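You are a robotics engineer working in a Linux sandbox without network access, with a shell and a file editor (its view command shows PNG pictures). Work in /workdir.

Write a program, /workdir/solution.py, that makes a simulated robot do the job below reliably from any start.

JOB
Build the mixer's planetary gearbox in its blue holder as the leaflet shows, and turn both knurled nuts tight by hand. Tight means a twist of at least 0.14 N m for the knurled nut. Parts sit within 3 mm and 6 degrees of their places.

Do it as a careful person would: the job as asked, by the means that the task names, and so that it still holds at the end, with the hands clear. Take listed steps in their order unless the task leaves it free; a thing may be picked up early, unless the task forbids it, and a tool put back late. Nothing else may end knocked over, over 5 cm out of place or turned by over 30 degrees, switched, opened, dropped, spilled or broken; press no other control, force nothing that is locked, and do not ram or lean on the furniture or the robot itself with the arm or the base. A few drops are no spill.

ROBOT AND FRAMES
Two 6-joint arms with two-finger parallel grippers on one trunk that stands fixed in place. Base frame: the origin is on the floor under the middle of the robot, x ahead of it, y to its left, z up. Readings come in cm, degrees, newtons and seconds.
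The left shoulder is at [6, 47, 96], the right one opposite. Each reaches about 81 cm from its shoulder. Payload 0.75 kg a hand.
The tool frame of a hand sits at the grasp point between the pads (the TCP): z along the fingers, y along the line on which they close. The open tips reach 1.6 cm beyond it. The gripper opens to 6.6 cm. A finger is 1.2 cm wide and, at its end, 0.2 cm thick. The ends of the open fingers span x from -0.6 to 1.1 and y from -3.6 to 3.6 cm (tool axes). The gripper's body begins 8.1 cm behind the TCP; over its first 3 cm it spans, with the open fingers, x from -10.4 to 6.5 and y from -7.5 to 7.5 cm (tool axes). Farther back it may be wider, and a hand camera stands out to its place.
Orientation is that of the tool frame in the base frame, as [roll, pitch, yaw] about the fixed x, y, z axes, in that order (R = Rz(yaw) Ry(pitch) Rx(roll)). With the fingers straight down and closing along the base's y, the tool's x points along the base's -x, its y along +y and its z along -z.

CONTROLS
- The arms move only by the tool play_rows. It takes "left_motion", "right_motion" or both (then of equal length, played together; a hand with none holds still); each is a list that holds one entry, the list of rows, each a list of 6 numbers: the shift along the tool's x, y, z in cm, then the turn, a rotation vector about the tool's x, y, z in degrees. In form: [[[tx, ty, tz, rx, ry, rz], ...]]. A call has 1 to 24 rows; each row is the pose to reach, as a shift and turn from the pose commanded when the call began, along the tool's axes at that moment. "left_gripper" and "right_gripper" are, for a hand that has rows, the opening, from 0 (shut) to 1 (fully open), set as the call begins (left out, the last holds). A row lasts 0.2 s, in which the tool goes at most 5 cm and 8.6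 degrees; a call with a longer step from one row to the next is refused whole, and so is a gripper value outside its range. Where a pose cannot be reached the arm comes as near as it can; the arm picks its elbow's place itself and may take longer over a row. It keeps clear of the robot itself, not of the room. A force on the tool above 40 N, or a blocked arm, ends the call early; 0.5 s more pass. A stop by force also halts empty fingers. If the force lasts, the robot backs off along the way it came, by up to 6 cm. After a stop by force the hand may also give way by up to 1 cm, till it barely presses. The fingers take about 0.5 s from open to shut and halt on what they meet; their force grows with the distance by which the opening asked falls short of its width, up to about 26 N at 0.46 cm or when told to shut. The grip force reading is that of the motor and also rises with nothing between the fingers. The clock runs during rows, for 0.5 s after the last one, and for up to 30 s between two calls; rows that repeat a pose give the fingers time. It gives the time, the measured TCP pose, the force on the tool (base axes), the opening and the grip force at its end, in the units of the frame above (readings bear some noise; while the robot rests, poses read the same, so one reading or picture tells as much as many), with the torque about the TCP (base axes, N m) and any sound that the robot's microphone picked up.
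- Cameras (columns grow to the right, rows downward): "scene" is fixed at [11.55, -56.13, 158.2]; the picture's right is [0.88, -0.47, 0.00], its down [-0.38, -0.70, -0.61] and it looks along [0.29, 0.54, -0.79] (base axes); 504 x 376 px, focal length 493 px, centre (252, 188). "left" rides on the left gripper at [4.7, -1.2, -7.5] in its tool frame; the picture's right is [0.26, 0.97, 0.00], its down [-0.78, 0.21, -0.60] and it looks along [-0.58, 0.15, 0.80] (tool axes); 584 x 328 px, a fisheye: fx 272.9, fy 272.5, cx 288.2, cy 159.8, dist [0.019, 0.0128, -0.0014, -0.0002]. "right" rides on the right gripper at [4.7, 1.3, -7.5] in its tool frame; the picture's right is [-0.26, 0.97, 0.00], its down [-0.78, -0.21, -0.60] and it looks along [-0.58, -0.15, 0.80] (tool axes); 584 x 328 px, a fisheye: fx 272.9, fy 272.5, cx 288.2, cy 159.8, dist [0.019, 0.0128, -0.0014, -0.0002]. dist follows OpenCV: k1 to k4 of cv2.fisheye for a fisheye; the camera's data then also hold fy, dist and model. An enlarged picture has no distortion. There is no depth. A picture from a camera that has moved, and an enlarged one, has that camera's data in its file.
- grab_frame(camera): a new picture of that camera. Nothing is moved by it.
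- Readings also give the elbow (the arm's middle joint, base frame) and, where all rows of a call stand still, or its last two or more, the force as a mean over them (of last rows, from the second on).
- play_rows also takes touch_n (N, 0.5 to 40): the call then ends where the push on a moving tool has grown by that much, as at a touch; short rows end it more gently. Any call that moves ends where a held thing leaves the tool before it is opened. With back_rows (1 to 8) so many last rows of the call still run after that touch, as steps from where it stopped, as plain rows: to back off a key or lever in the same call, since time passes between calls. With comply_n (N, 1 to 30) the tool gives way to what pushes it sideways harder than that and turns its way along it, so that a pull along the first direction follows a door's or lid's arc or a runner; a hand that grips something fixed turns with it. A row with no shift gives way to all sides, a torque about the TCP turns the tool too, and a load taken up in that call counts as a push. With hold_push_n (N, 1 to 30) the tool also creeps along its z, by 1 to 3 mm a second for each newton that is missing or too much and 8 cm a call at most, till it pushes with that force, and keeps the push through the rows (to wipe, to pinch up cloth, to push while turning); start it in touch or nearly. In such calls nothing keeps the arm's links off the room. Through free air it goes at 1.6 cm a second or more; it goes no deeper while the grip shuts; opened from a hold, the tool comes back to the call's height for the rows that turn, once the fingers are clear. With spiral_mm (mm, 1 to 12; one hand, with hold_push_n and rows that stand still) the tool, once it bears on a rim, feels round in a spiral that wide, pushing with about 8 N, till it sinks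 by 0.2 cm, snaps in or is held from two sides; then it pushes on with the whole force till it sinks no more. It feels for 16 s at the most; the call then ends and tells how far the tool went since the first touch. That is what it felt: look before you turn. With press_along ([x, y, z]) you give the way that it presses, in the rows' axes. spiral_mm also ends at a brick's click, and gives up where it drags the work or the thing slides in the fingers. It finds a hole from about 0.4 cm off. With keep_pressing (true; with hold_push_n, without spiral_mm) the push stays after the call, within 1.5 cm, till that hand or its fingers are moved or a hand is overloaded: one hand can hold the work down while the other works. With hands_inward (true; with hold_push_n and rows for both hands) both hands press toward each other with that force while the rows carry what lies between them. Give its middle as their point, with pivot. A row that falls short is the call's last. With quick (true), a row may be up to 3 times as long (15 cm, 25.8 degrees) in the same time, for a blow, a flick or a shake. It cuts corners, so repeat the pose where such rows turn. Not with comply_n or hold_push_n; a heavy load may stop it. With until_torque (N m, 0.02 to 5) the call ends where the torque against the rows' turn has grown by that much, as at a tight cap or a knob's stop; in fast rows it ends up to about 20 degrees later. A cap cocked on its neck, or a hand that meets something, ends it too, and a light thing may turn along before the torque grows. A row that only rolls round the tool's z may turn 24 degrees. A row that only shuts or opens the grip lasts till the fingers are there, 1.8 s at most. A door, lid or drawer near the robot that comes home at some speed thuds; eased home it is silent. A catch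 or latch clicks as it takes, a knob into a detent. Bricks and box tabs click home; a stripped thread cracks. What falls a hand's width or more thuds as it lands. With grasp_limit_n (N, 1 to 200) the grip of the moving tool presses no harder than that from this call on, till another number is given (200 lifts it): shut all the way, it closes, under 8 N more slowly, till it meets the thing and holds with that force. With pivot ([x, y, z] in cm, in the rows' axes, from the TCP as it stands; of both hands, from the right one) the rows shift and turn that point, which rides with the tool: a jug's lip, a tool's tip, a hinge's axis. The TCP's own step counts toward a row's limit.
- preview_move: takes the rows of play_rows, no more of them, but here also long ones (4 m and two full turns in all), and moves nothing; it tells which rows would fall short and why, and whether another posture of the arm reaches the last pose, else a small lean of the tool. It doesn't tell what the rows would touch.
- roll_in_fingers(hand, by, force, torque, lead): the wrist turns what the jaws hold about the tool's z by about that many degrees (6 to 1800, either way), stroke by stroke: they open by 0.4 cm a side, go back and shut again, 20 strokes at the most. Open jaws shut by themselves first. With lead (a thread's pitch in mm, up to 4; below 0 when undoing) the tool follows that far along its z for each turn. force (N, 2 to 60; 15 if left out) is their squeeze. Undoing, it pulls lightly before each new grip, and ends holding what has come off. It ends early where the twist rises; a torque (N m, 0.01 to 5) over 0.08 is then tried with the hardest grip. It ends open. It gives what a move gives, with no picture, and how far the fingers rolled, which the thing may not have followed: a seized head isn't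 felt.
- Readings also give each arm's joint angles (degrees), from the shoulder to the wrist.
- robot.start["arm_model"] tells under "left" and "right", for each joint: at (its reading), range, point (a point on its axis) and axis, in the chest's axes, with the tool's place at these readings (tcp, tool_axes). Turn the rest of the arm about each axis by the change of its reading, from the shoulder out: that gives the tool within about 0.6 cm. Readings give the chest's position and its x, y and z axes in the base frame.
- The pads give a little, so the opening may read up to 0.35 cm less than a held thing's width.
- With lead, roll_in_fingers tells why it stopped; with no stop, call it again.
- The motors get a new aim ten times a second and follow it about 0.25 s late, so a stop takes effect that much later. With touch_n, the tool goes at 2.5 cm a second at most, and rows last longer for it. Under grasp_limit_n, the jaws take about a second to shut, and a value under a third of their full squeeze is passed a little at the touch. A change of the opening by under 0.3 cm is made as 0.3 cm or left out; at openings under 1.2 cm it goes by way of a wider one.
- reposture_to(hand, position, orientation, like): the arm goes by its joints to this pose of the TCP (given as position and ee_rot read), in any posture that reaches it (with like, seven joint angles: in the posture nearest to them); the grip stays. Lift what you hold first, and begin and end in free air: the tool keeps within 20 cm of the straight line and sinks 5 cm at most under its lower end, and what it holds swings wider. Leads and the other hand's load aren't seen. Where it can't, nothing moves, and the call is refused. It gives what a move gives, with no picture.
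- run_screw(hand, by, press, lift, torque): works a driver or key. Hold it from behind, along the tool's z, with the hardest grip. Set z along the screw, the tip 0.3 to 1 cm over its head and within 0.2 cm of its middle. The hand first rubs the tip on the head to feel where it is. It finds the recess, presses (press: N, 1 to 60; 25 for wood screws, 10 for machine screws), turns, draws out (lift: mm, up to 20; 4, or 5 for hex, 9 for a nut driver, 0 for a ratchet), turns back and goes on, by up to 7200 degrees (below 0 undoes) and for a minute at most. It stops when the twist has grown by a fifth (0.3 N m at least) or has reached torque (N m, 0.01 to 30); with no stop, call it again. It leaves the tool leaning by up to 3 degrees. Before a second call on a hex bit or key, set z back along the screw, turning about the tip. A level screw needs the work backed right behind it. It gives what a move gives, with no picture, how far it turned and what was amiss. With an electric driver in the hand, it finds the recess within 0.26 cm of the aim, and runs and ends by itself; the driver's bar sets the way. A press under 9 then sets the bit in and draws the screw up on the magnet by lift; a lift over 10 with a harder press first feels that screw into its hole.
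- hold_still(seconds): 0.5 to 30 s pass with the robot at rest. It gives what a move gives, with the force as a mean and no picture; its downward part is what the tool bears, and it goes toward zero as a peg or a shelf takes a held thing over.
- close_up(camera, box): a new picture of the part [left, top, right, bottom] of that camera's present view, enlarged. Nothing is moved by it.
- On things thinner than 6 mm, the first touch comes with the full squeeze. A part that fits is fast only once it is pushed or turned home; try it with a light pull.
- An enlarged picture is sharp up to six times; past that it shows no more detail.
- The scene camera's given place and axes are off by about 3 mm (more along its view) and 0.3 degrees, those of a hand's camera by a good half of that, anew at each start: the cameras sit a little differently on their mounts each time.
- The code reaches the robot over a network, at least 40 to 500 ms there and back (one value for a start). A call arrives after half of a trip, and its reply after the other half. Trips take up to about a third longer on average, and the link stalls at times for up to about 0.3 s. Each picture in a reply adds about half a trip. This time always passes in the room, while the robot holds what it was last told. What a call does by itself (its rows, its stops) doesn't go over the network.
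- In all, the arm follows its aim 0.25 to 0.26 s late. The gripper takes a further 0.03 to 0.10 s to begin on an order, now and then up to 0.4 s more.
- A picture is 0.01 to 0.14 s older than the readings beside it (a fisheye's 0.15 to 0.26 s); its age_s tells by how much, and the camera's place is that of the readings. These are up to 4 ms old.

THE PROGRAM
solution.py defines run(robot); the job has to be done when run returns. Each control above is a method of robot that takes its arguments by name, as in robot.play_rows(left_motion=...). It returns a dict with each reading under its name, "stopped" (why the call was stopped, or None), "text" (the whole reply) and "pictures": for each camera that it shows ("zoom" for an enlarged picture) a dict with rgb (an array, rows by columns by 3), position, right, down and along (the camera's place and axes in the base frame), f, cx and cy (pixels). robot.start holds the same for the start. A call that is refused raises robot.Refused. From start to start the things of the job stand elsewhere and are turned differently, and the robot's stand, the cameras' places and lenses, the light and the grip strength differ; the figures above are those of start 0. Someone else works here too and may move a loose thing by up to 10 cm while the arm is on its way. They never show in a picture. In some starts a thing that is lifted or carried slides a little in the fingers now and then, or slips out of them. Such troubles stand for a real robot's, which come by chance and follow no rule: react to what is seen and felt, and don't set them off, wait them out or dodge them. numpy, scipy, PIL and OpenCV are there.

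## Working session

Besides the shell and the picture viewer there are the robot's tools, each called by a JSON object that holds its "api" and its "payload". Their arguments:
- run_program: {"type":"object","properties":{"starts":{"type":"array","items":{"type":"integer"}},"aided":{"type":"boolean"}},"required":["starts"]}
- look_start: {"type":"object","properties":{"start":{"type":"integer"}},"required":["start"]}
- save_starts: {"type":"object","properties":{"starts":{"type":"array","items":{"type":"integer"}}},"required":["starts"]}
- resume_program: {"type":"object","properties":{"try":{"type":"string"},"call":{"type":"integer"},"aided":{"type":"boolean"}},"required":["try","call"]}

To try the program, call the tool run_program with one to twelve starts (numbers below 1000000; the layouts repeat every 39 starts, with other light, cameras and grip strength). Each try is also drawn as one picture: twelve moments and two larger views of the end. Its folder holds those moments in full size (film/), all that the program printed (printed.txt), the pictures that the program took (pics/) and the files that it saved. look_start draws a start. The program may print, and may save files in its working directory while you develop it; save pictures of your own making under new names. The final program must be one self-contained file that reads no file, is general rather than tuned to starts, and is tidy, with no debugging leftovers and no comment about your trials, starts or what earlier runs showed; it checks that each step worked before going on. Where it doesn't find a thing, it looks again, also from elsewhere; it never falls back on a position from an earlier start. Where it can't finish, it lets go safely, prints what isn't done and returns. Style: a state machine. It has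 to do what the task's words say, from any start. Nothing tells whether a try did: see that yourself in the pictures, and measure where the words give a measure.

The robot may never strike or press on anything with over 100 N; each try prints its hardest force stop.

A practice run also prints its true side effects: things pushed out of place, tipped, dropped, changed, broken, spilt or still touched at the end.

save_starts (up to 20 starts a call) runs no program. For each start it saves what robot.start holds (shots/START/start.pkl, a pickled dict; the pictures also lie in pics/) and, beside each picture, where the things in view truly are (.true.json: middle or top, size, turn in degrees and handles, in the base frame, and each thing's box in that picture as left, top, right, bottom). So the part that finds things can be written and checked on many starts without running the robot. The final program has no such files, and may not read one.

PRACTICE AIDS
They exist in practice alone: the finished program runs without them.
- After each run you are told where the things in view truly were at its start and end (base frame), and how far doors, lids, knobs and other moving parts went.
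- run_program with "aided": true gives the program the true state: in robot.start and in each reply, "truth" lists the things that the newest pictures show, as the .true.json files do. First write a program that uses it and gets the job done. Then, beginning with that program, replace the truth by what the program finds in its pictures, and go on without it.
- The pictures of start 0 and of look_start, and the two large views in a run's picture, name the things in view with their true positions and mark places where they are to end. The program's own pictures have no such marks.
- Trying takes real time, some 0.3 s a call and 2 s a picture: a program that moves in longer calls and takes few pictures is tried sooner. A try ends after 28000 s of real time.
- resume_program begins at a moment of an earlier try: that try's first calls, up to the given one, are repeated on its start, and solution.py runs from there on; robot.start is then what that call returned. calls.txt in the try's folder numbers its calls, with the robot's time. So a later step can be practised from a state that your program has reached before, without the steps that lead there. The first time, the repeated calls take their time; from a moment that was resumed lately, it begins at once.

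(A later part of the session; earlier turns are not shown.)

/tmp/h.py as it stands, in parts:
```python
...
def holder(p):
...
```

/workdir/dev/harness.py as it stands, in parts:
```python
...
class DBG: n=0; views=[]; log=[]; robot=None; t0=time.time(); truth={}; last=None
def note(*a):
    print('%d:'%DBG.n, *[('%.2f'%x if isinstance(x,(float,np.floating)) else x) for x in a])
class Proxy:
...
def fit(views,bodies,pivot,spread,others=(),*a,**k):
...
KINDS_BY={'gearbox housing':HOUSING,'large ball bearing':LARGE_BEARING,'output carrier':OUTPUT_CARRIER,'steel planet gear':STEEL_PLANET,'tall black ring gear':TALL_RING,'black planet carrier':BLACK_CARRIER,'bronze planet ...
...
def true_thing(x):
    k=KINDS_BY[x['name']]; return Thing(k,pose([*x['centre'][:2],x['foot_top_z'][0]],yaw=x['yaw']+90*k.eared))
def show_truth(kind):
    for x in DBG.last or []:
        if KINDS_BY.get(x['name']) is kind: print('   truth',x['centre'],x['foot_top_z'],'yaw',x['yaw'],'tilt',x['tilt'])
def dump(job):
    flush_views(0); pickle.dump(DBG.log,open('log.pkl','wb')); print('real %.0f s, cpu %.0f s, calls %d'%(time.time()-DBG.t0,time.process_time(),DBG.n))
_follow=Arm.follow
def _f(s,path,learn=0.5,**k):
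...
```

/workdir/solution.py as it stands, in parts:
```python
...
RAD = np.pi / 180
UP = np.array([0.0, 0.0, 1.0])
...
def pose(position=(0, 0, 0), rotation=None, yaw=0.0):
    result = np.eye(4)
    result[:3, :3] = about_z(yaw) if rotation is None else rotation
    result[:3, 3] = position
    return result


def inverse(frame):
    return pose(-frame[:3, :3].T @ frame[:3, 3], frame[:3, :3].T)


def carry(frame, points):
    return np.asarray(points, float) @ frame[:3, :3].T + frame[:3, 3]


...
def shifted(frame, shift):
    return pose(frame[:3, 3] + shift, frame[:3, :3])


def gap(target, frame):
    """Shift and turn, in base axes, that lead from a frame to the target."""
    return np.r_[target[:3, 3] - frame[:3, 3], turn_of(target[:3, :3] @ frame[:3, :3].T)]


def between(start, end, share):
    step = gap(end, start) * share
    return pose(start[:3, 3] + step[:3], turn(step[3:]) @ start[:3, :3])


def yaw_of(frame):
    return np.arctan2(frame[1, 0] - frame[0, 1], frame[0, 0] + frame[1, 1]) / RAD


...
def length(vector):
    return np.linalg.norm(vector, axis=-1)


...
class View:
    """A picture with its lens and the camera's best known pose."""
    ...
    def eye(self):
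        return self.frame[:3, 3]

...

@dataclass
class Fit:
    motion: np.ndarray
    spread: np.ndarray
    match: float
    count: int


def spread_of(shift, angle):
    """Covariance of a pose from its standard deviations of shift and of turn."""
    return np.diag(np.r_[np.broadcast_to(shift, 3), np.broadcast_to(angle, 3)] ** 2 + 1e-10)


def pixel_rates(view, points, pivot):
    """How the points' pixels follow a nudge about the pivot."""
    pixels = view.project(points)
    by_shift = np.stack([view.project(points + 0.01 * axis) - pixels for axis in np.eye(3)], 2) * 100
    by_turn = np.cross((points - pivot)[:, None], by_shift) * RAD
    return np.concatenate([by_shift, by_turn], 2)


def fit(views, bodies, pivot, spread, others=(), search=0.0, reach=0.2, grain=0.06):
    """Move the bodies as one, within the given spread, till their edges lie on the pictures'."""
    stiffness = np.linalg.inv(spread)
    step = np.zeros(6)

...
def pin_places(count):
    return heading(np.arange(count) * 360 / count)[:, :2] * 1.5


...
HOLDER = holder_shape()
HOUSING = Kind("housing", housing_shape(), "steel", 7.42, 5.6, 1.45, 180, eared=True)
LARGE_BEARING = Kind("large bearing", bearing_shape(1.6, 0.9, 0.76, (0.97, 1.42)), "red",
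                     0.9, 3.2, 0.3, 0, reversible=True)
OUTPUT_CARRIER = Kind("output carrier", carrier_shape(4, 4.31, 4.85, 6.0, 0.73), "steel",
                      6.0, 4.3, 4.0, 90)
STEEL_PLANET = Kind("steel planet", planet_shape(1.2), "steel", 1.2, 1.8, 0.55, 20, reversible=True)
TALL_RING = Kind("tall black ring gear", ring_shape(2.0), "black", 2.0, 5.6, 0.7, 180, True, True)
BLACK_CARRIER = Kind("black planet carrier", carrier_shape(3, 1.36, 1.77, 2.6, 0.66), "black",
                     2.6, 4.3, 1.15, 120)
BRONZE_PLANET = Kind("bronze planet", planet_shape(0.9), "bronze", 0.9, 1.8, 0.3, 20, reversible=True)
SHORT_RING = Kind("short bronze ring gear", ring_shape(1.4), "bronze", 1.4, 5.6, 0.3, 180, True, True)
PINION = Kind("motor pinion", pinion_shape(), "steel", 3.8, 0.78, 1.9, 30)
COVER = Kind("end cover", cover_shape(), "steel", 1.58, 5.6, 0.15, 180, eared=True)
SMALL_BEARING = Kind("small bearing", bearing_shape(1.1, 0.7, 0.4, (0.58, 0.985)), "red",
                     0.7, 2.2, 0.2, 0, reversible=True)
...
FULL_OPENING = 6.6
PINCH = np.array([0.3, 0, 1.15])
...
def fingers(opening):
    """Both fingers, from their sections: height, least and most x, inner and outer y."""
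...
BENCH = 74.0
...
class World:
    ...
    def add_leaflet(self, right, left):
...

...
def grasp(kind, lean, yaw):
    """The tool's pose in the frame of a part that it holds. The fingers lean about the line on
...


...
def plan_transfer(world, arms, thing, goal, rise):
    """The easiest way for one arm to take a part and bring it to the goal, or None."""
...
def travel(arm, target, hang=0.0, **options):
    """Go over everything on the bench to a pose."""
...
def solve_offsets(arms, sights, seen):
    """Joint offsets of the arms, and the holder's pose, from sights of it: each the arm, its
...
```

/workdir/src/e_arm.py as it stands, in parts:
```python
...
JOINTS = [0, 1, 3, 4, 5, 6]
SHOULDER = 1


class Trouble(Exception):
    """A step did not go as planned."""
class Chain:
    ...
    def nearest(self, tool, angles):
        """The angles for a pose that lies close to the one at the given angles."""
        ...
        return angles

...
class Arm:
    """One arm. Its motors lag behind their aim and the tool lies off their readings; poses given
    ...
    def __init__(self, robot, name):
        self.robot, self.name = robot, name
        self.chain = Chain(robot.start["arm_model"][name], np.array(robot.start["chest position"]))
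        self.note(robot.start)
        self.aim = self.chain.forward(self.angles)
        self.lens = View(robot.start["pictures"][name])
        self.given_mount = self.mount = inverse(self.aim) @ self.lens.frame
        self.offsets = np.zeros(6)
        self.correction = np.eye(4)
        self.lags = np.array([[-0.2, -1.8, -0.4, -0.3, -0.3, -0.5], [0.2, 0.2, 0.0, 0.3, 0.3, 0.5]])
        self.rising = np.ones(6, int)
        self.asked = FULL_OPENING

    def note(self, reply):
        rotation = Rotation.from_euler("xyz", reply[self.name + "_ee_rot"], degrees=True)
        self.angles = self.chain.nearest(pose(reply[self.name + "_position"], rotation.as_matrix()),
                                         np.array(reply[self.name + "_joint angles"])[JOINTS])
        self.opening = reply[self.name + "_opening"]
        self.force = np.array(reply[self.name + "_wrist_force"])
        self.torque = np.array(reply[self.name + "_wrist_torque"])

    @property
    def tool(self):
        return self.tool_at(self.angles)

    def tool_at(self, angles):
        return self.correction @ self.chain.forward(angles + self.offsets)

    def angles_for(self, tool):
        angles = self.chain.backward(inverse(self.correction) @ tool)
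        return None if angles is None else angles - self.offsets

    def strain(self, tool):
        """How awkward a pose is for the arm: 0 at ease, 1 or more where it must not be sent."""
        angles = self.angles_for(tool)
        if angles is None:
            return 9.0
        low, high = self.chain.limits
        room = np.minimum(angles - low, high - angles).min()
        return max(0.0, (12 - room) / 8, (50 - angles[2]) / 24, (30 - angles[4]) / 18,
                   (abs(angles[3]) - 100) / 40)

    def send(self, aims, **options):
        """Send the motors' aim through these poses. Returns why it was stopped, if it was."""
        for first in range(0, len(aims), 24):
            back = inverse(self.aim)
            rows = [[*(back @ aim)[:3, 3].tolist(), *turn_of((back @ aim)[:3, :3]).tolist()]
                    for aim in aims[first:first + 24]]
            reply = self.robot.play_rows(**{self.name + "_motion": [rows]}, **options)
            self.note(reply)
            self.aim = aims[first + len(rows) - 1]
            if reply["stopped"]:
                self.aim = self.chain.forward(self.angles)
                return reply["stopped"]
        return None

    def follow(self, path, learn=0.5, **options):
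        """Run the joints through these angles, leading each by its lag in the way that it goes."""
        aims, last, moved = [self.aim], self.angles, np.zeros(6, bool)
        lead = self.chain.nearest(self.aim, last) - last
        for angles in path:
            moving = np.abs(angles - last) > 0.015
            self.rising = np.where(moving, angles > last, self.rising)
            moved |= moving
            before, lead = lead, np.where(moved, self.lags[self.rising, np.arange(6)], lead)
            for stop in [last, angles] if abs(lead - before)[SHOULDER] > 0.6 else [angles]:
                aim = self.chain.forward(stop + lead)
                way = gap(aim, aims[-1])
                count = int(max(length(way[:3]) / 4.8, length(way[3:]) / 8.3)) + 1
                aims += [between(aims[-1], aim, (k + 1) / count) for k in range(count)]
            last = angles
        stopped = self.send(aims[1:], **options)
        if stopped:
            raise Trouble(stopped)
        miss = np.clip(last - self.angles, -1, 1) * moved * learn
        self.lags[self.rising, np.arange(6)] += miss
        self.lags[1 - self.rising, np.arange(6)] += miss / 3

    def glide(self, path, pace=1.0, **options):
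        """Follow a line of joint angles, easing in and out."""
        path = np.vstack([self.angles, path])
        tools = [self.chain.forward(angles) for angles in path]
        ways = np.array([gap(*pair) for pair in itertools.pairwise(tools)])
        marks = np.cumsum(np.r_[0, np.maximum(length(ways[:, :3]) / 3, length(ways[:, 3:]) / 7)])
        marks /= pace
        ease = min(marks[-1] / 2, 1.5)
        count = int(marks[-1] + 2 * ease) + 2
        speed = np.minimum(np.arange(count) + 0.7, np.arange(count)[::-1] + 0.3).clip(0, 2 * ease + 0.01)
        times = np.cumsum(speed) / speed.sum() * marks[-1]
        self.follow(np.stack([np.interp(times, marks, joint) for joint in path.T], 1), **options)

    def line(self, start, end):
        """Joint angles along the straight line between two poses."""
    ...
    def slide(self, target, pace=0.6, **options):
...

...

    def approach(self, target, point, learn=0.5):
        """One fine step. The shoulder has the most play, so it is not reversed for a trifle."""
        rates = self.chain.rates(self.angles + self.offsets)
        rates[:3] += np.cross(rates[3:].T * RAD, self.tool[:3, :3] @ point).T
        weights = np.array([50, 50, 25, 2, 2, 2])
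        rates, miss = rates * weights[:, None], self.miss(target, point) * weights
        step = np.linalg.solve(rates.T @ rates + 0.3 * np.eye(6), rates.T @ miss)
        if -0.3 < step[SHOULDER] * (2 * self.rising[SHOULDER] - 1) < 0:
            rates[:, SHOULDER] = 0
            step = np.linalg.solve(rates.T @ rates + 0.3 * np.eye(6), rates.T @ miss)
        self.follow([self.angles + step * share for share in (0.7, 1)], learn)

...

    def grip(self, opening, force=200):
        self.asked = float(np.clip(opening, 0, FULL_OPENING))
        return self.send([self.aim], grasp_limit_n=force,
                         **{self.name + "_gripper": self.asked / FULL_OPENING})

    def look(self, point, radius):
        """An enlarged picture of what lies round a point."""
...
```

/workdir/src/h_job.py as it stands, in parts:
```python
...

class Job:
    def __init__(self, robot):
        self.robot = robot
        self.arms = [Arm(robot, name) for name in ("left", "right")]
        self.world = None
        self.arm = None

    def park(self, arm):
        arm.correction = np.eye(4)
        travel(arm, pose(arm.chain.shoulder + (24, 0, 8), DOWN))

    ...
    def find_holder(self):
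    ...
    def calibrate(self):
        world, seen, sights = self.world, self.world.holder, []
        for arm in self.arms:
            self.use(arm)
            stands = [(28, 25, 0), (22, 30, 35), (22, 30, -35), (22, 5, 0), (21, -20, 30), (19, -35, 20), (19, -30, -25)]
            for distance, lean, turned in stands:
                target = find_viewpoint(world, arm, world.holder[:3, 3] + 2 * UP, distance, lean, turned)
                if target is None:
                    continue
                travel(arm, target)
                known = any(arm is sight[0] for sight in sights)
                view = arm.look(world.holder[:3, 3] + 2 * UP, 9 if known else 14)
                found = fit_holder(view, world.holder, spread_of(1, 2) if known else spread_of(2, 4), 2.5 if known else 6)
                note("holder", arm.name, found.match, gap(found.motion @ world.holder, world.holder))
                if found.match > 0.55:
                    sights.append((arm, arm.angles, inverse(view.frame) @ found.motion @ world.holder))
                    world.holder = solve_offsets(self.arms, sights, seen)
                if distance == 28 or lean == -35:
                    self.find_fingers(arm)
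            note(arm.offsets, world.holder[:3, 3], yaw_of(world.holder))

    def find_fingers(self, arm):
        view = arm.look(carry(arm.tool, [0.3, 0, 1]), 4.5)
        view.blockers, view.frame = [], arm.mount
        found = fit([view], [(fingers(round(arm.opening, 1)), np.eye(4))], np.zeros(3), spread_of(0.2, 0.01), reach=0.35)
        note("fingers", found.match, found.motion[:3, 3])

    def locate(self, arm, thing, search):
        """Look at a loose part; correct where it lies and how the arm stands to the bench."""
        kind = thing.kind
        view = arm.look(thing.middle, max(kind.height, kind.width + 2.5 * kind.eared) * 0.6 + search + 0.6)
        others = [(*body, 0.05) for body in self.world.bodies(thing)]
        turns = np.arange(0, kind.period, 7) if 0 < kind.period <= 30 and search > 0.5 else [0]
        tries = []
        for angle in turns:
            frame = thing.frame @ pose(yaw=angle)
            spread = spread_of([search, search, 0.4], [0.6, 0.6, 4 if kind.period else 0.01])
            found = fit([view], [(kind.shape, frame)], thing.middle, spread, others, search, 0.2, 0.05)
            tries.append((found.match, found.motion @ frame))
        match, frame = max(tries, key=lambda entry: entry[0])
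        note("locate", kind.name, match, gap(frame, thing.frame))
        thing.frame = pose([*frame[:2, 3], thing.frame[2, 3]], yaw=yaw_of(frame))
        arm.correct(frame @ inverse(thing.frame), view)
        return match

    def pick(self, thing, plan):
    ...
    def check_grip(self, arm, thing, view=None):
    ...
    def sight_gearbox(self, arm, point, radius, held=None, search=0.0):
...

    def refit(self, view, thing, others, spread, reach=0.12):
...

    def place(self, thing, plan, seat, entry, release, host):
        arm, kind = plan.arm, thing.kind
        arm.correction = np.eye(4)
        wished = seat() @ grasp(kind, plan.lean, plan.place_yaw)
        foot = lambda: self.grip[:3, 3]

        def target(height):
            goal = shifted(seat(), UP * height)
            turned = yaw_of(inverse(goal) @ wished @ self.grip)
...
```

```bash
cd /workdir; python3 - <<'E'
import re
s=open('src/e_arm.py').read()
s=s.replace('''SHOULDER = 1

''','''SHOULDER = 1
PLAY = np.array([0.3, 1.6, 0.4, 0.5, 0.4, 1.0])  # how far a joint's aim turns back before it follows

''',1)
s=s.replace('''        self.lags = np.array([[-0.2, -1.8, -0.4, -0.3, -0.3, -0.5], [0.2, 0.2, 0.0, 0.3, 0.3, 0.5]])
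        self.rising = np.ones(6, int)
''','''        self.lag = np.array([-0.15, -1.6, 0.1, -0.25, -0.5, -0.5])
        self.play = PLAY / 2
''')
a=s.index('    def follow(self'); b=s.index('    def glide(self')
s=s[:a]+'''    @property
    def lead(self):
        return self.chain.nearest(self.aim, self.angles) - self.angles

    def drive(self, path, **options):
        """Run the joints' aim through these angles."""
        aims = [self.aim]
        for aim in map(self.chain.forward, path):
            start, way = aims[-1], gap(aim, aims[-1])
            count = int(max(length(way[:3]) / 4.8, length(way[3:]) / 8.3)) + 1
            aims += [between(start, aim, (k + 1) / count) for k in range(count)]
        stopped = self.send(aims[1:], **options)
        if stopped:
            self.play = PLAY / 2
            raise Trouble(stopped)

    def follow(self, path, **options):
        """Run the joints through these angles, leading each by its usual lag in the way it goes."""
        aims, last = [], self.angles
        for angles in path:
            before = self.play
            self.play = np.where(np.abs(angles - last) > 0.015, PLAY * (angles > last), before)
            if abs(self.play - before)[SHOULDER] > 0.6:
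                aims.append(last + self.lag + self.play)
            aims.append(angles + self.lag + self.play)
            last = angles
        self.drive(aims, **options)
        self.lag = self.lag + np.clip(last - self.angles, -0.6, 0.6) / 4

    def step(self, change):
        """Move the joints a little from the aim as it stands, first taking up their play."""
        slack = np.where(change > 0, PLAY - self.play, -self.play) * 0.8 * (np.abs(change) > 0.03)
        before, start = self.angles, self.angles + self.lead + slack
        self.drive([start + 0.7 * change, start + change])
        moved = self.angles - before
        self.play = np.where(np.abs(moved) > 0.05, PLAY * (moved > 0),
                             np.clip(self.play + slack + change, 0, PLAY))

'''+s[b:]
a=s.index('    def approach(self'); b=s.index('    def grip(self')
s=s[:a]+'''    def approach(self, miss, point):
        """One fine step. The shoulder has the most play, so it is not lifted for a trifle."""
        rates = self.chain.rates(self.angles + self.offsets)
        rates[:3] += np.cross(rates[3:].T * RAD, self.tool[:3, :3] @ point).T
        weights = np.array([50, 50, 25, 2, 2, 2])
        rates, miss = rates * weights[:, None], miss * weights
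        change = np.linalg.solve(rates.T @ rates + 0.3 * np.eye(6), rates.T @ miss)
        if -0.3 < change[SHOULDER] < 0:
            rates[:, SHOULDER] = 0
            change = np.linalg.solve(rates.T @ rates + 0.3 * np.eye(6), rates.T @ miss)
        self.step(change)

    def settle(self, target, point=PINCH, within=0.05):
        """Bring a point of the tool to where it lies in the target pose."""
        for _ in range(10):
            miss = self.miss(target, point)
            if length(miss[:2]) < within and abs(miss[2]) < 2 * within and length(miss[3:]) < 1.2:
                return True
            self.approach(miss, point)
        return False

'''+s[b:]
open('src/e_arm.py','w').write(s)

s=open('dev/harness.py').read()
a=s.index('_follow=Arm.follow')
s=s[:a]+'''_drive=Arm.drive
def _d(s,path,**k):
    q0=s.angles.copy(); l0=s.lead; pl=s.play.copy()
    try: return _drive(s,path,**k)
    finally: DBG.log.append(dict(drive=DBG.n,arm=s.name,q0=q0,lead0=l0,aim=np.array(path[-1]),q=s.angles.copy(),lead=s.lead,lag=s.lag.copy(),play=pl,force=s.force,n=len(path)))
Arm.drive=_d
class _P(pickle.Pickler):
    def persistent_id(s,o):
        if isinstance(o,Proxy): return ('robot',)
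        if isinstance(o,(Kind,enum.Enum)) or (isinstance(o,Shape) and o is HOLDER) or (isinstance(o,type) and o.__module__==__name__):
            if isinstance(o,enum.Enum): return ('e',type(o).__name__,o.name)
            for n,k in globals().items():
                if k is o: return ('g',n)
        if isinstance(o,View): return ('view',getattr(o,'role','scene'),o.meta)
class _U(pickle.Unpickler):
    def persistent_load(s,p):
        if p[0]=='robot': return DBG.robot
        if p[0]=='g': return globals()[p[1]]
        if p[0]=='e': return globals()[p[1]][p[2]]
        return View({**p[2],'rgb':np.zeros((328,584,3) if p[2].get('model')=='fisheye' else (376,504,3),np.uint8)})
def checkpoint(job):
    with open('state_%04d.pkl'%DBG.n,'wb') as f: _P(f).dump((DBG.n,job))
def restore():
    import io,base64
    DBG.n,job=_U(io.BytesIO(base64.b64decode(RESUME))).load(); return job
RESUME=None
'''
open('dev/harness.py','w').write(s)
E
cat > mk <<'E'
#!/bin/sh
# mk [dev modules]   (R=run:call resumes from that checkpoint)
cd /workdir; (for f in src/*.py; do cat $f; printf '\n\n'; done; for f in "$@"; do cat dev/$f.py; done
if [ -n "$R" ]; then python3 - <<P
import glob,base64
r,c='$R'.split(':'); f=glob.glob('runs/%s*/state_%04d.pkl'%(r,int(c)))[0]
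print('RESUME=%r'%base64.b64encode(open(f,'rb').read()))
P
fi) > solution.py; python3 -m py_compile solution.py
E
python3 - <<'E'
s=open('/workdir/src/h_job.py').read()
a=s.index('    def find_fingers(self'); b=s.index('    def locate(self')
s=s[:a]+'''    def find_fingers(self, arm):
        view = arm.look(carry(arm.tool, [0.3, 0, 1]), 4.5)
        view.blockers, view.frame = [], arm.mount
        return view

'''+s[b:]
s=s.replace('''            stands = [(28, 25, 0),''','''            glimpses = []
            stands = [(28, 25, 0),''')
s=s.replace('''                    self.find_fingers(arm)
''','''                    glimpses.append(self.find_fingers(arm))
            found = fit(glimpses, [(fingers(FULL_OPENING), np.eye(4))], np.zeros(3), spread_of(0.2, 0.01), reach=0.35)
            note("fingers", found.match, found.motion[:3, 3])
            arm.mount = inverse(found.motion) @ arm.mount
            world.holder = solve_offsets(self.arms, sights, seen)
''')
a=s.index('    def place(self')
s=s[:a]+'''    def place(self, thing, plan, step):
        arm, kind = plan.arm, thing.kind
        arm.correction = np.eye(4)
        seat, entry, release = lambda: self.seat(step), step.entry, step.release
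        host = self.built[step.host] if step.host is not None else None
        wished = seat() @ grasp(kind, plan.lean, plan.place_yaw)
        foot = lambda: self.grip[:3, 3]

        def target(height):
            goal = shifted(seat(), UP * height)
            turned = yaw_of(inverse(goal) @ wished @ self.grip)
            return goal @ pose(yaw=180 * round(turned / 180) if kind.eared else turned) @ inverse(self.grip)

        travel(arm, target(max(entry + 1.5, BENCH + 10.5 - seat()[2, 3] - kind.grip)), kind.grip + 0.5)
        for height, search in ((entry + 0.6, 1.0), (entry + 0.3, 0), (entry + 0.2, 0)):
            view = self.sight_gearbox(arm, seat()[:3, 3] + UP * entry, 5.5, thing, search)
            self.check_grip(arm, thing, view)
            if host:
                self.refit(view, host, [], spread_of([0.04, 0.04, 0.02], [0.3, 0.3, 3]))
            note("miss", arm.miss(target(height), foot()))
            if search:
                above = arm.tool[2, 3] - target(0)[2, 3]
                if above > height + 1:
                    arm.glide(arm.line(arm.tool, target(above)) + arm.line(target(above), target(height + 0.5)), 0.4)
            arm.settle(target(height), foot())
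        pushed = 0.0
        for _ in range(30):
            miss = arm.miss(target(release), foot())
            height = release - miss[2]
            note("down", height, miss, pushed)
            if miss[2] > -0.06 or pushed > 0.7:
                break
            miss[2] = max(miss[2], -0.2 if height > entry - 0.4 else -0.5)
            if height < entry - 0.3:
                miss[:2] *= max(0, 1 - 0.06 / length(miss[:2]))
            before = carry(arm.tool, foot())[2]
            arm.approach(miss, foot())
            sunk = before - carry(arm.tool, foot())[2]
            pushed = max(0, pushed - miss[2] - 2 * sunk)
        view = self.sight_gearbox(arm, seat()[:3, 3] + UP * entry, 5.5, thing)
        self.check_grip(arm, thing, view)
        arm.grip(kind.width + 0.5)
        goal = target(0) @ self.grip
        arm.slide(shifted(arm.tool, UP * max(3, BENCH + 11.5 - arm.tool[2, 3])), 0.4)
        arm.grip(FULL_OPENING)
        thing.frame = goal
        thing.fitted = True
        view = self.sight_gearbox(arm, goal[:3, 3], 5.5, search=0.6)
        self.refit(view, thing, [], spread_of(0.1, [1, 1, 5 if kind.period else 0.01]), 0.2)
        self.built.append(thing)

    def seat(self, step):
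        base = self.world.holder if step.host is None else self.built[step.host].frame
        return pose(carry(base, step.place), yaw=yaw_of(base))
'''
s=s.replace('''        self.arm = None

''','''        self.arm = None
        self.built = []

''',1)
s=s.replace('''class Job:''','''@dataclass
class Step:
    kind: Kind
    host: int | None  # the step whose part carries this one
    place: tuple  # in the host's frame
    entry: float  # the height over its seat at which it first meets the gearbox
    release: float  # the height at which the fingers have to let go


STEPS = [
    Step(HOUSING, None, (0, 0, 2.4), 1.2, 0),
    Step(LARGE_BEARING, 0, (0, 0, 1.42), 0.9, 0.7),
    Step(OUTPUT_CARRIER, 0, (0, 0, -1.99), 4.31, 0.45),
    *(Step(STEEL_PLANET, 2, (*at, 4.85), 1.15, 0.7) for at in pin_places(4)),
    Step(TALL_RING, 0, (0, 0, 2.32), 5.1, 0),
    Step(BLACK_CARRIER, 0, (0, 0, 2.9), 1.16, 0.4),
    *(Step(BRONZE_PLANET, 8, (*at, 1.77), 0.83, 0.3) for at in pin_places(3)),
    Step(SHORT_RING, 0, (0, 0, 4.32), 3.1, 0),
    Step(PINION, 8, (0, 0, 1.77), 0.9, 0),
    Step(COVER, 0, (0, 0, 5.72), 2.8, 0),
    Step(SMALL_BEARING, 14, (0, 0, 0.88), 1.9, 0.6),
]


class Job:''')
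open('/workdir/src/h_job.py','w').write(s)
E
cat > dev/t1.py <<'E'
UPTO=4
def run(robot):
    DBG.robot=robot=Proxy(robot); job=restore() if RESUME else Job(robot)
    try:
        if not RESUME:
            for arm in job.arms: job.park(arm)
            job.find_holder(); w=job.world; note(w.holder[:3,3]); w.add_leaflet(w.holder[1,3]-26,w.holder[1,3]+24)
            seen={}
            for x in robot.start['truth']+DBG.last:
                if x['name'] in KINDS_BY: seen[x['name'],tuple(x['centre'])]=x
            w.things=[true_thing(x) for x in seen.values()]; print(len(w.things))
            job.calibrate(); checkpoint(job)
        w=job.world
        get=lambda k:[t for t in w.things if t.kind is k and not t.fitted][0]
        for step in STEPS[len(job.built):UPTO]:
            thing=get(step.kind)
            plan=plan_transfer(w,job.arms,thing,shifted(job.seat(step),UP*step.release),step.entry+3); print('==',thing.kind.name,plan.arm.name,plan.lean,plan.pick_yaw,plan.place_yaw,plan.cost)
            job.pick(thing,plan); job.place(thing,plan,step); note(thing.frame[:3,3]); show_truth(thing.kind); checkpoint(job)
    except Exception: traceback.print_exc()
    finally: dump(job)
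E
./mk harness t1
```

```text
(no output)
```

{"api": "run_program", "payload": {"starts": [1], "aided": true}}

```text
start 1: the program ran to its end; ended at 373 s after 277 calls; force stops 0; side effects: none; picture: runs/016_start1/film.png
truly, at the start (base frame, cm): gearbox housing middle [35.1, 2.9, 77.8], turned -102.0 degrees; large ball bearing middle [44.6, 24.8, 74.4], turned -134.0 degrees; output carrier middle [37.1, -40.6, 77.0], turned 153.0 degrees; black planet carrier middle [48.2, -28.5, 77.3], turned -90.0 degrees; motor pinion middle [51.2, -4.5, 75.9], turned 167.0 degrees; steel planet gear middle [29.9, -7.4, 74.6], turned -117.0 degrees; steel planet gear middle [36.7, -24.3, 74.6], turned 77.0 degrees; steel planet gear middle [39.8, -32.7, 74.6], turned -87.0 degrees; steel planet gear middle [26.6, -16.4, 74.6], turned -68.0 degrees; bronze planet gear middle [36.6, -7.6, 74.5], turned 61.0 degrees; bronze planet gear middle [34.7, -11.9, 74.5], turned -2.0 degrees; bronze planet gear middle [43.7, -13.8, 74.5], turned 20.0 degrees; tall black ring gear middle [32.6, 23.1, 75.0], turned -164.0 degrees; short bronze ring gear middle [40.2, 13.6, 74.7], turned -173.0 degrees; gearbox end cover middle [53.7, 24.8, 74.8], turned 125.0 degrees; small ball bearing middle [58.0, -35.4, 74.4], turned 52.0 degrees
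truly, at the end (base frame, cm): gearbox housing middle [45.1, -4.5, 80.2], turned -90.0 degrees; large ball bearing middle [45.1, -4.4, 79.0], turned 121.0 degrees; output carrier middle [38.6, 7.1, 75.6], turned -34.0 degrees; black planet carrier middle [48.2, -28.5, 77.3], turned -90.0 degrees; motor pinion middle [51.2, -4.5, 75.9], turned 167.0 degrees; steel planet gear middle [44.3, -5.9, 79.7], turned -102.0 degrees; steel planet gear middle [36.7, -24.3, 74.6], turned 77.0 degrees; steel planet gear middle [39.8, -32.7, 74.6], turned -87.0 degrees; steel planet gear middle [26.6, -16.4, 74.6], turned -68.0 degrees; bronze planet gear middle [36.6, -7.6, 74.5], turned 61.0 degrees; bronze planet gear middle [34.7, -11.9, 74.5], turned -2.0 degrees; bronze planet gear middle [43.7, -13.8, 74.5], turned 20.0 degrees; tall black ring gear middle [32.6, 23.1, 75.0], turned -164.0 degrees; short bronze ring gear middle [40.2, 13.6, 74.7], turned -173.0 degrees; gearbox end cover middle [53.7, 24.8, 74.8], turned 125.0 degrees; small ball bearing middle [58.0, -35.4, 74.4], turned 52.0 degrees
0.09  0.02 -4.03  0.01  0.15  0.15] 0.20
214: down 4.45 [-0.13 -0.06 -4.   -0.24  0.26 -0.36] 0.35
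215: down 4.46 [-0.11  0.01 -4.01 -0.12  0.09  0.22] 0.56
216: down 4.44 [-0.13 -0.05 -3.99 -0.26  0.26  0.04] 0.71
217: gearbox 0.75 283 [ 0.04 -0.02  0.03  0.08 -0.26 -0.27]
217: grip 0.76 [-0.06 -0.38  0.04 -4.6   0.81  0.47] [0.   0.   0.01 0.17 0.16 0.1 ]
221: gearbox 0.49 658 [ 0.01  0.04  0.09  0.04  0.14 -0.07]
221: refit output carrier 0.08 226 [ 0.02 -0.01  0.02  0.11  0.24 -3.76]
221: [45.33 -3.92 74.55]
   truth [38.6, 7.1, 75.6] [72.3, 78.9] yaw -34.0 tilt 71
== steel planet right -10 20 30 0.25765625000000003
223: locate steel planet 0.76 [ 0.11  0.28  0.03  0.14 -0.09  0.75]
226: locate steel planet 0.73 [ 0.02  0.04  0.07  0.04 -0.09  0.  ]
230: at [ 0.04 -0.02 -0.13  0.08  0.2  -0.31]
232: opening 1.61
234: grip 0.67 [-0.08 -0.03  0.15  0.59  0.35  0.05] [0.01 0.01 0.03 0.43 0.49 0.26]
236: gearbox 0.45 521 [-0.11 -0.   -0.09 -0.08 -0.35 -0.08]
236: grip 0.88 [ 0.   -0.03 -0.11  0.52 -0.31  0.08] [0.01 0.02 0.05 0.67 0.67 0.39]
236: refit output carrier 0.08 206 [-0.02 -0.03  0.    0.07 -0.06  0.21]
236: miss [-0.36 -0.18 -3.03 -1.26 -0.17 -0.19]
248: gearbox 0.45 544 [-0.01  0.07  0.1   0.02  0.05  0.11]
248: grip 0.89 [-0.01 -0.01 -0.04  0.03  0.25  0.02] [0.01 0.02 0.06 0.86 0.85 0.51]
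248: refit output carrier 0.07 221 [0.01 0.01 0.   0.01 0.02 1.71]
248: miss [ 0.2  -0.2  -0.07 -0.04 -0.33 -0.2 ]
259: gearbox 0.46 541 [ 0.01  0.02  0.07  0.    0.06 -0.13]
259: grip 0.89 [-0.   -0.   -0.01 -0.01  0.02 -0.06] [0.01 0.02 0.06 0.82 0.81 0.52]
259: refit output carrier 0.06 232 [-0.01 -0.    0.    0.03 -0.02  1.27]
259: miss [ 0.19 -0.13 -0.05  0.19 -0.46 -0.3 ]
269: down 1.38 [-0.18  0.   -0.68  0.08 -0.04  0.14] 0.00
270: down 1.39 [ 0.11 -0.14 -0.69  0.11 -0.24 -0.18] 0.21
271: down 1.09 [-0.03  0.02 -0.39  0.01 -0.05 -0.28] 0
272: down -0.12 [ 0.12  0.21  0.82  0.89 -0.67  0.8 ] 0
273: gearbox 0.45 529 [-0.03 -0.08 -0.1  -0.23 -0.04 -0.02]
273: grip 0.78 [ 0.    0.   -0.    0.17 -0.17 -0.01] [0.01 0.03 0.08 0.99 0.94 0.64]
277: gearbox 0.41 856 [ 0.05 -0.04  0.02  0.47 -0.06 -0.01]
277: refit steel planet 0.81 133 [-0.21 -0.01 -0.07  0.88 -1.53 -0.36]
277: [44.64 -5.4  79.33]
   truth [44.3, -5.9, 79.7] [79.0, 80.5] yaw -102.0 tilt 8
   truth [36.7, -24.3, 74.6] [74.0, 75.2] yaw 77.0 tilt 0
   truth [39.8, -32.7, 74.6] [74.0, 75.2] yaw -87.0 tilt 0
   truth [26.6, -16.4, 74.6] [74.0, 75.2] yaw -68.0 tilt 0
real 257 s, cpu 11 s, calls 277
```

```bash
cd /workdir; grep -n "" runs/016_start1/printed.txt | sed -n '18,100p' | cut -c1-170; ls runs/016_start1/*.jpg | xargs -n1 basename | tr '\n' ' '
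```

```text
18:44: holder right 0.81 [ 0.11  0.04  0.12 -0.15 -0.02  0.08]
19:44: fingers 0.74 [ 0.1   0.08 -0.37]
20:44: [ 1.58 -0.32  0.52 -2.32 -2.73 -2.24] [45.35 -3.95 74.  ] 1.10
21:== housing right -10 270 270 0.25765625000000003
22:48: locate housing 0.76 [0.06 0.42 0.18 0.34 0.03 1.37]
23:51: locate housing 0.72 [ 0.    0.    0.17  0.23  0.03 -0.12]
24:61: at [ 0.04  0.06  0.01  0.62 -0.22 -0.63]
25:63: opening 5.53
26:65: grip 0.66 [-0.11  0.05  0.03  0.14  0.14 -0.69] [0.   0.   0.01 0.08 0.07 0.08]
27:67: gearbox 0.80 58 [-0.05 -0.02  0.01  0.23 -0.05 -0.03]
28:67: grip 0.67 [ 0.    0.03  0.05  0.13 -0.27  0.43] [0.   0.   0.01 0.04 0.07 0.1 ]
29:67: miss [-0.   -0.15 -4.72  0.03 -0.   -0.73]
30:79: gearbox 0.69 81 [ 0.03 -0.03  0.05  0.14  0.01 -0.07]
31:79: grip 0.70 [-0.   -0.05 -0.07 -0.4  -0.11  0.2 ] [0.   0.   0.01 0.05 0.06 0.06]
32:79: miss [ 0.07 -0.01 -0.27  0.57  0.08  0.09]
33:90: gearbox 0.68 79 [-0.04  0.06 -0.    0.06  0.03  0.08]
34:90: grip 0.69 [-0.    0.06  0.04  0.87  0.22 -0.25] [0.   0.   0.01 0.06 0.06 0.06]
35:90: miss [ 0.2   0.08  0.02 -0.44 -0.72  0.82]
36:99: down 1.38 [-0.04 -0.01 -1.38  0.35 -0.04 -0.67] 0.00
37:100: down 1.29 [-0.05 -0.06 -1.29  0.08 -0.33  0.58] 0.02
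38:101: down 1.07 [-0.08  0.09 -1.07  0.16 -0.13 -0.61] 0
39:102: down 1.03 [-0.12  0.12 -1.03  0.39 -0.04  0.4 ] 0.13
40:103: down 0.67 [-0.05  0.15 -0.67  0.12  0.06 -0.12] 0
41:104: down 0.28 [-0.05  0.14 -0.28 -0.2  -0.23  0.41] 0
42:105: down 0.22 [-0.1   0.09 -0.22  0.02  0.26 -0.12] 0.17
43:106: down 0.20 [-0.11  0.07 -0.2   0.1   0.06  0.17] 0.35
44:107: down 0.03 [-0.13 -0.08 -0.03 -0.48  0.17 -0.05] 0.22
45:108: gearbox 0.63 131 [-0.01 -0.04  0.02 -0.19 -0.01  0.01]
46:108: grip 0.71 [-0.01 -0.2   0.17 -1.33  0.34  0.03] [0.   0.   0.01 0.07 0.06 0.06]
47:112: gearbox 0.65 681 [ 0.04 -0.07  0.07  0.04 -0.28 -0.26]
48:112: refit housing 0.86 463 [-0.03 -0.01 -0.01 -0.11  0.34  0.2 ]
49:112: [45.33 -3.97 76.39]
50:   truth [45.1, -4.5, 80.2] [76.4, 83.9] yaw -90.0 tilt 0
51:== large bearing left -20 0 110 0.46908026110756823
52:116: locate large bearing 0.69 [-0.43  0.65 -0.2  -0.02 -0.17  0.  ]
53:119: locate large bearing 0.63 [ 0.07  0.02  0.13  0.28 -0.36 -0.  ]
54:124: at [-0.05  0.01 -0.01 -0.18 -0.08  0.68]
55:126: opening 3.08
56:128: grip 0.68 [-0.    0.09  0.08  0.29  0.06  0.  ] [0.   0.   0.01 0.29 0.55 0.01]
57:131: gearbox 0.69 439 [-0.03 -0.05  0.05 -0.14 -0.62 -0.07]
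58:131: grip 0.81 [-0.    0.   -0.05 -0.38  0.52  0.  ] [0.   0.   0.01 0.72 0.47 0.01]
59:131: refit housing 0.74 365 [-0.01 -0.02  0.04 -0.38  0.11  0.11]
60:131: miss [ 0.12 -0.07 -4.32 -0.46 -1.57 -0.58]
61:134: gearbox 0.70 532 [0.07 0.11 0.06 0.09 0.15 0.07]
62:134: grip 0.85 [-0.05 -0.02 -0.    0.21  2.    0.01] [0.   0.   0.02 0.94 0.67 0.01]
63:134: refit housing 0.73 436 [ 0.   -0.    0.05  0.22 -0.05 -0.18]
64:134: miss [ 0.05  0.03 -0.15 -0.2  -2.19 -0.83]
65:143: gearbox 0.70 538 [-0.01 -0.09  0.    0.06 -0.34 -0.01]
66:143: grip 0.81 [-0.01 -0.   -0.02 -0.56  0.41 -0.  ] [0.   0.   0.02 1.08 1.08 0.01]
67:143: refit housing 0.73 448 [-0.   -0.    0.04  0.19  0.03 -0.13]
68:143: miss [-0.05 -0.12 -0.09  0.31 -1.1  -0.01]
69:148: down 1.08 [ 0.05 -0.01 -0.38 -0.22  0.03  0.32] 0.00
70:149: down 1.17 [-0.09  0.18 -0.47  0.57  0.03 -0.62] 0.38
71:150: down 1.01 [-0.01 -0.15 -0.31 -0.49  0.24  0.51] 0.27
72:151: down 0.74 [-0.22 -0.01 -0.04 -0.08 -0.12 -0.11] 0
73:152: gearbox 0.42 518 [ 0.09  0.02  0.06  0.37  0.54 -0.07]
74:152: grip 0.82 [ 0.01 -0.01  0.05 -0.   -0.04  0.  ] [0.   0.   0.02 1.12 1.1  0.01]
75:156: gearbox 0.53 1104 [-0.1  -0.   -0.02 -0.27 -0.53  0.01]
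76:156: refit large bearing 0.28 310 [-0.06 -0.1  -0.1   0.25 -0.43  0.  ]
77:156: [45.27 -4.09 77.83]
78:   truth [45.7, -4.2, 79.4] [78.5, 80.3] yaw 113.0 tilt 15
79:== output carrier right -10 0 250 0.25765625000000003
80:161: locate output carrier 0.78 [ 0.48  0.34 -0.44 -0.52 -0.27  1.14]
81:164: locate output carrier 0.81 [0.05 0.08 0.17 0.25 0.29 0.01]
82:173: at [ 0.    0.06  0.03  0.75 -0.34 -0.68]
83:175: opening 4.20
84:177: grip 0.57 [ 0.05  0.11  0.02 -0.63 -0.16 -1.06] [0.   0.   0.01 0.18 0.18 0.14]
85:180: gearbox 0.66 281 [-0.07 -0.   -0.03  0.67 -0.39  0.  ]
86:180: grip 0.68 [ 0.11 -0.1   0.03 -1.2  -1.25  1.1 ] [0.   0.   0.01 0.15 0.14 0.1 ]
87:180: refit housing 0.69 215 [ 0.   -0.01 -0.   -0.05 -0.05  0.01]
88:180: miss [ 0.03  0.02 -0.71  2.61  0.17  0.53]
89:191: gearbox 0.60 308 [-0.04  0.07 -0.01 -0.34 -0.02 -0.45]
90:191: grip 0.70 [ 0.01  0.02  0.01  0.27 -0.07 -0.03] [0.   0.   0.01 0.15 0.16 0.11]
91:191: refit housing 0.81 250 [ 0.02  0.05  0.    0.44 -0.1  -0.05]
92:191: miss [ 0.04  0.12  0.06 -0.2  -0.34 -0.54]
93:202: gearbox 0.71 295 [-0.02 -0.04 -0.01 -0.41  0.02  0.68]
94:202: grip 0.78 [-0.13 -0.37  0.01 -4.58  1.55  0.27] [0.   0.   0.01 0.16 0.16 0.11]
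95:202: refit housing 0.73 231 [-0.01  0.02  0.01  0.16  0.11  0.05]
96:202: miss [ 0.03  0.15 -0.08  4.29 -1.51  0.08]
97:212: down 4.48 [-0.1   0.02 -4.03  0.07  0.24 -0.33] 0.00
98:213: down 4.48 [-0.09  0.02 -4.03  0.01  0.15  0.15] 0.20
99:214: down 4.45 [-0.13 -0.06 -4.   -0.24  0.26 -0.36] 0.35
100:215: down 4.46 [-0.11  0.01 -4.01 -0.12  0.09  0.22] 0.56
dbg_0004.jpg dbg_0006.jpg dbg_0009.jpg dbg_0011.jpg dbg_0013.jpg dbg_0016.jpg dbg_0018.jpg dbg_0019.jpg dbg_0023.jpg dbg_0027.jpg dbg_0030.jpg dbg_0032.jpg dbg_0034.jpg dbg_0037.jpg dbg_0039.jpg dbg_0040.jpg dbg_0044.jpg dbg_0048.jpg dbg_0051.jpg dbg_0065.jpg dbg_0067.jpg dbg_0079.jpg dbg_0090.jpg dbg_0108.jpg dbg_0112.jpg dbg_0116.jpg dbg_0119.jpg dbg_0128.jpg dbg_0131.jpg dbg_0134.jpg dbg_0143.jpg dbg_0152.jpg dbg_0156.jpg dbg_0161.jpg dbg_0164.jpg dbg_0177.jpg dbg_0180.jpg dbg_0191.jpg dbg_0202.jpg dbg_0217.jpg dbg_0221.jpg dbg_0223.jpg dbg_0226.jpg dbg_0234.jpg dbg_0236.jpg dbg_0248.jpg dbg_0259.jpg dbg_0273.jpg dbg_0277.jpg 
```

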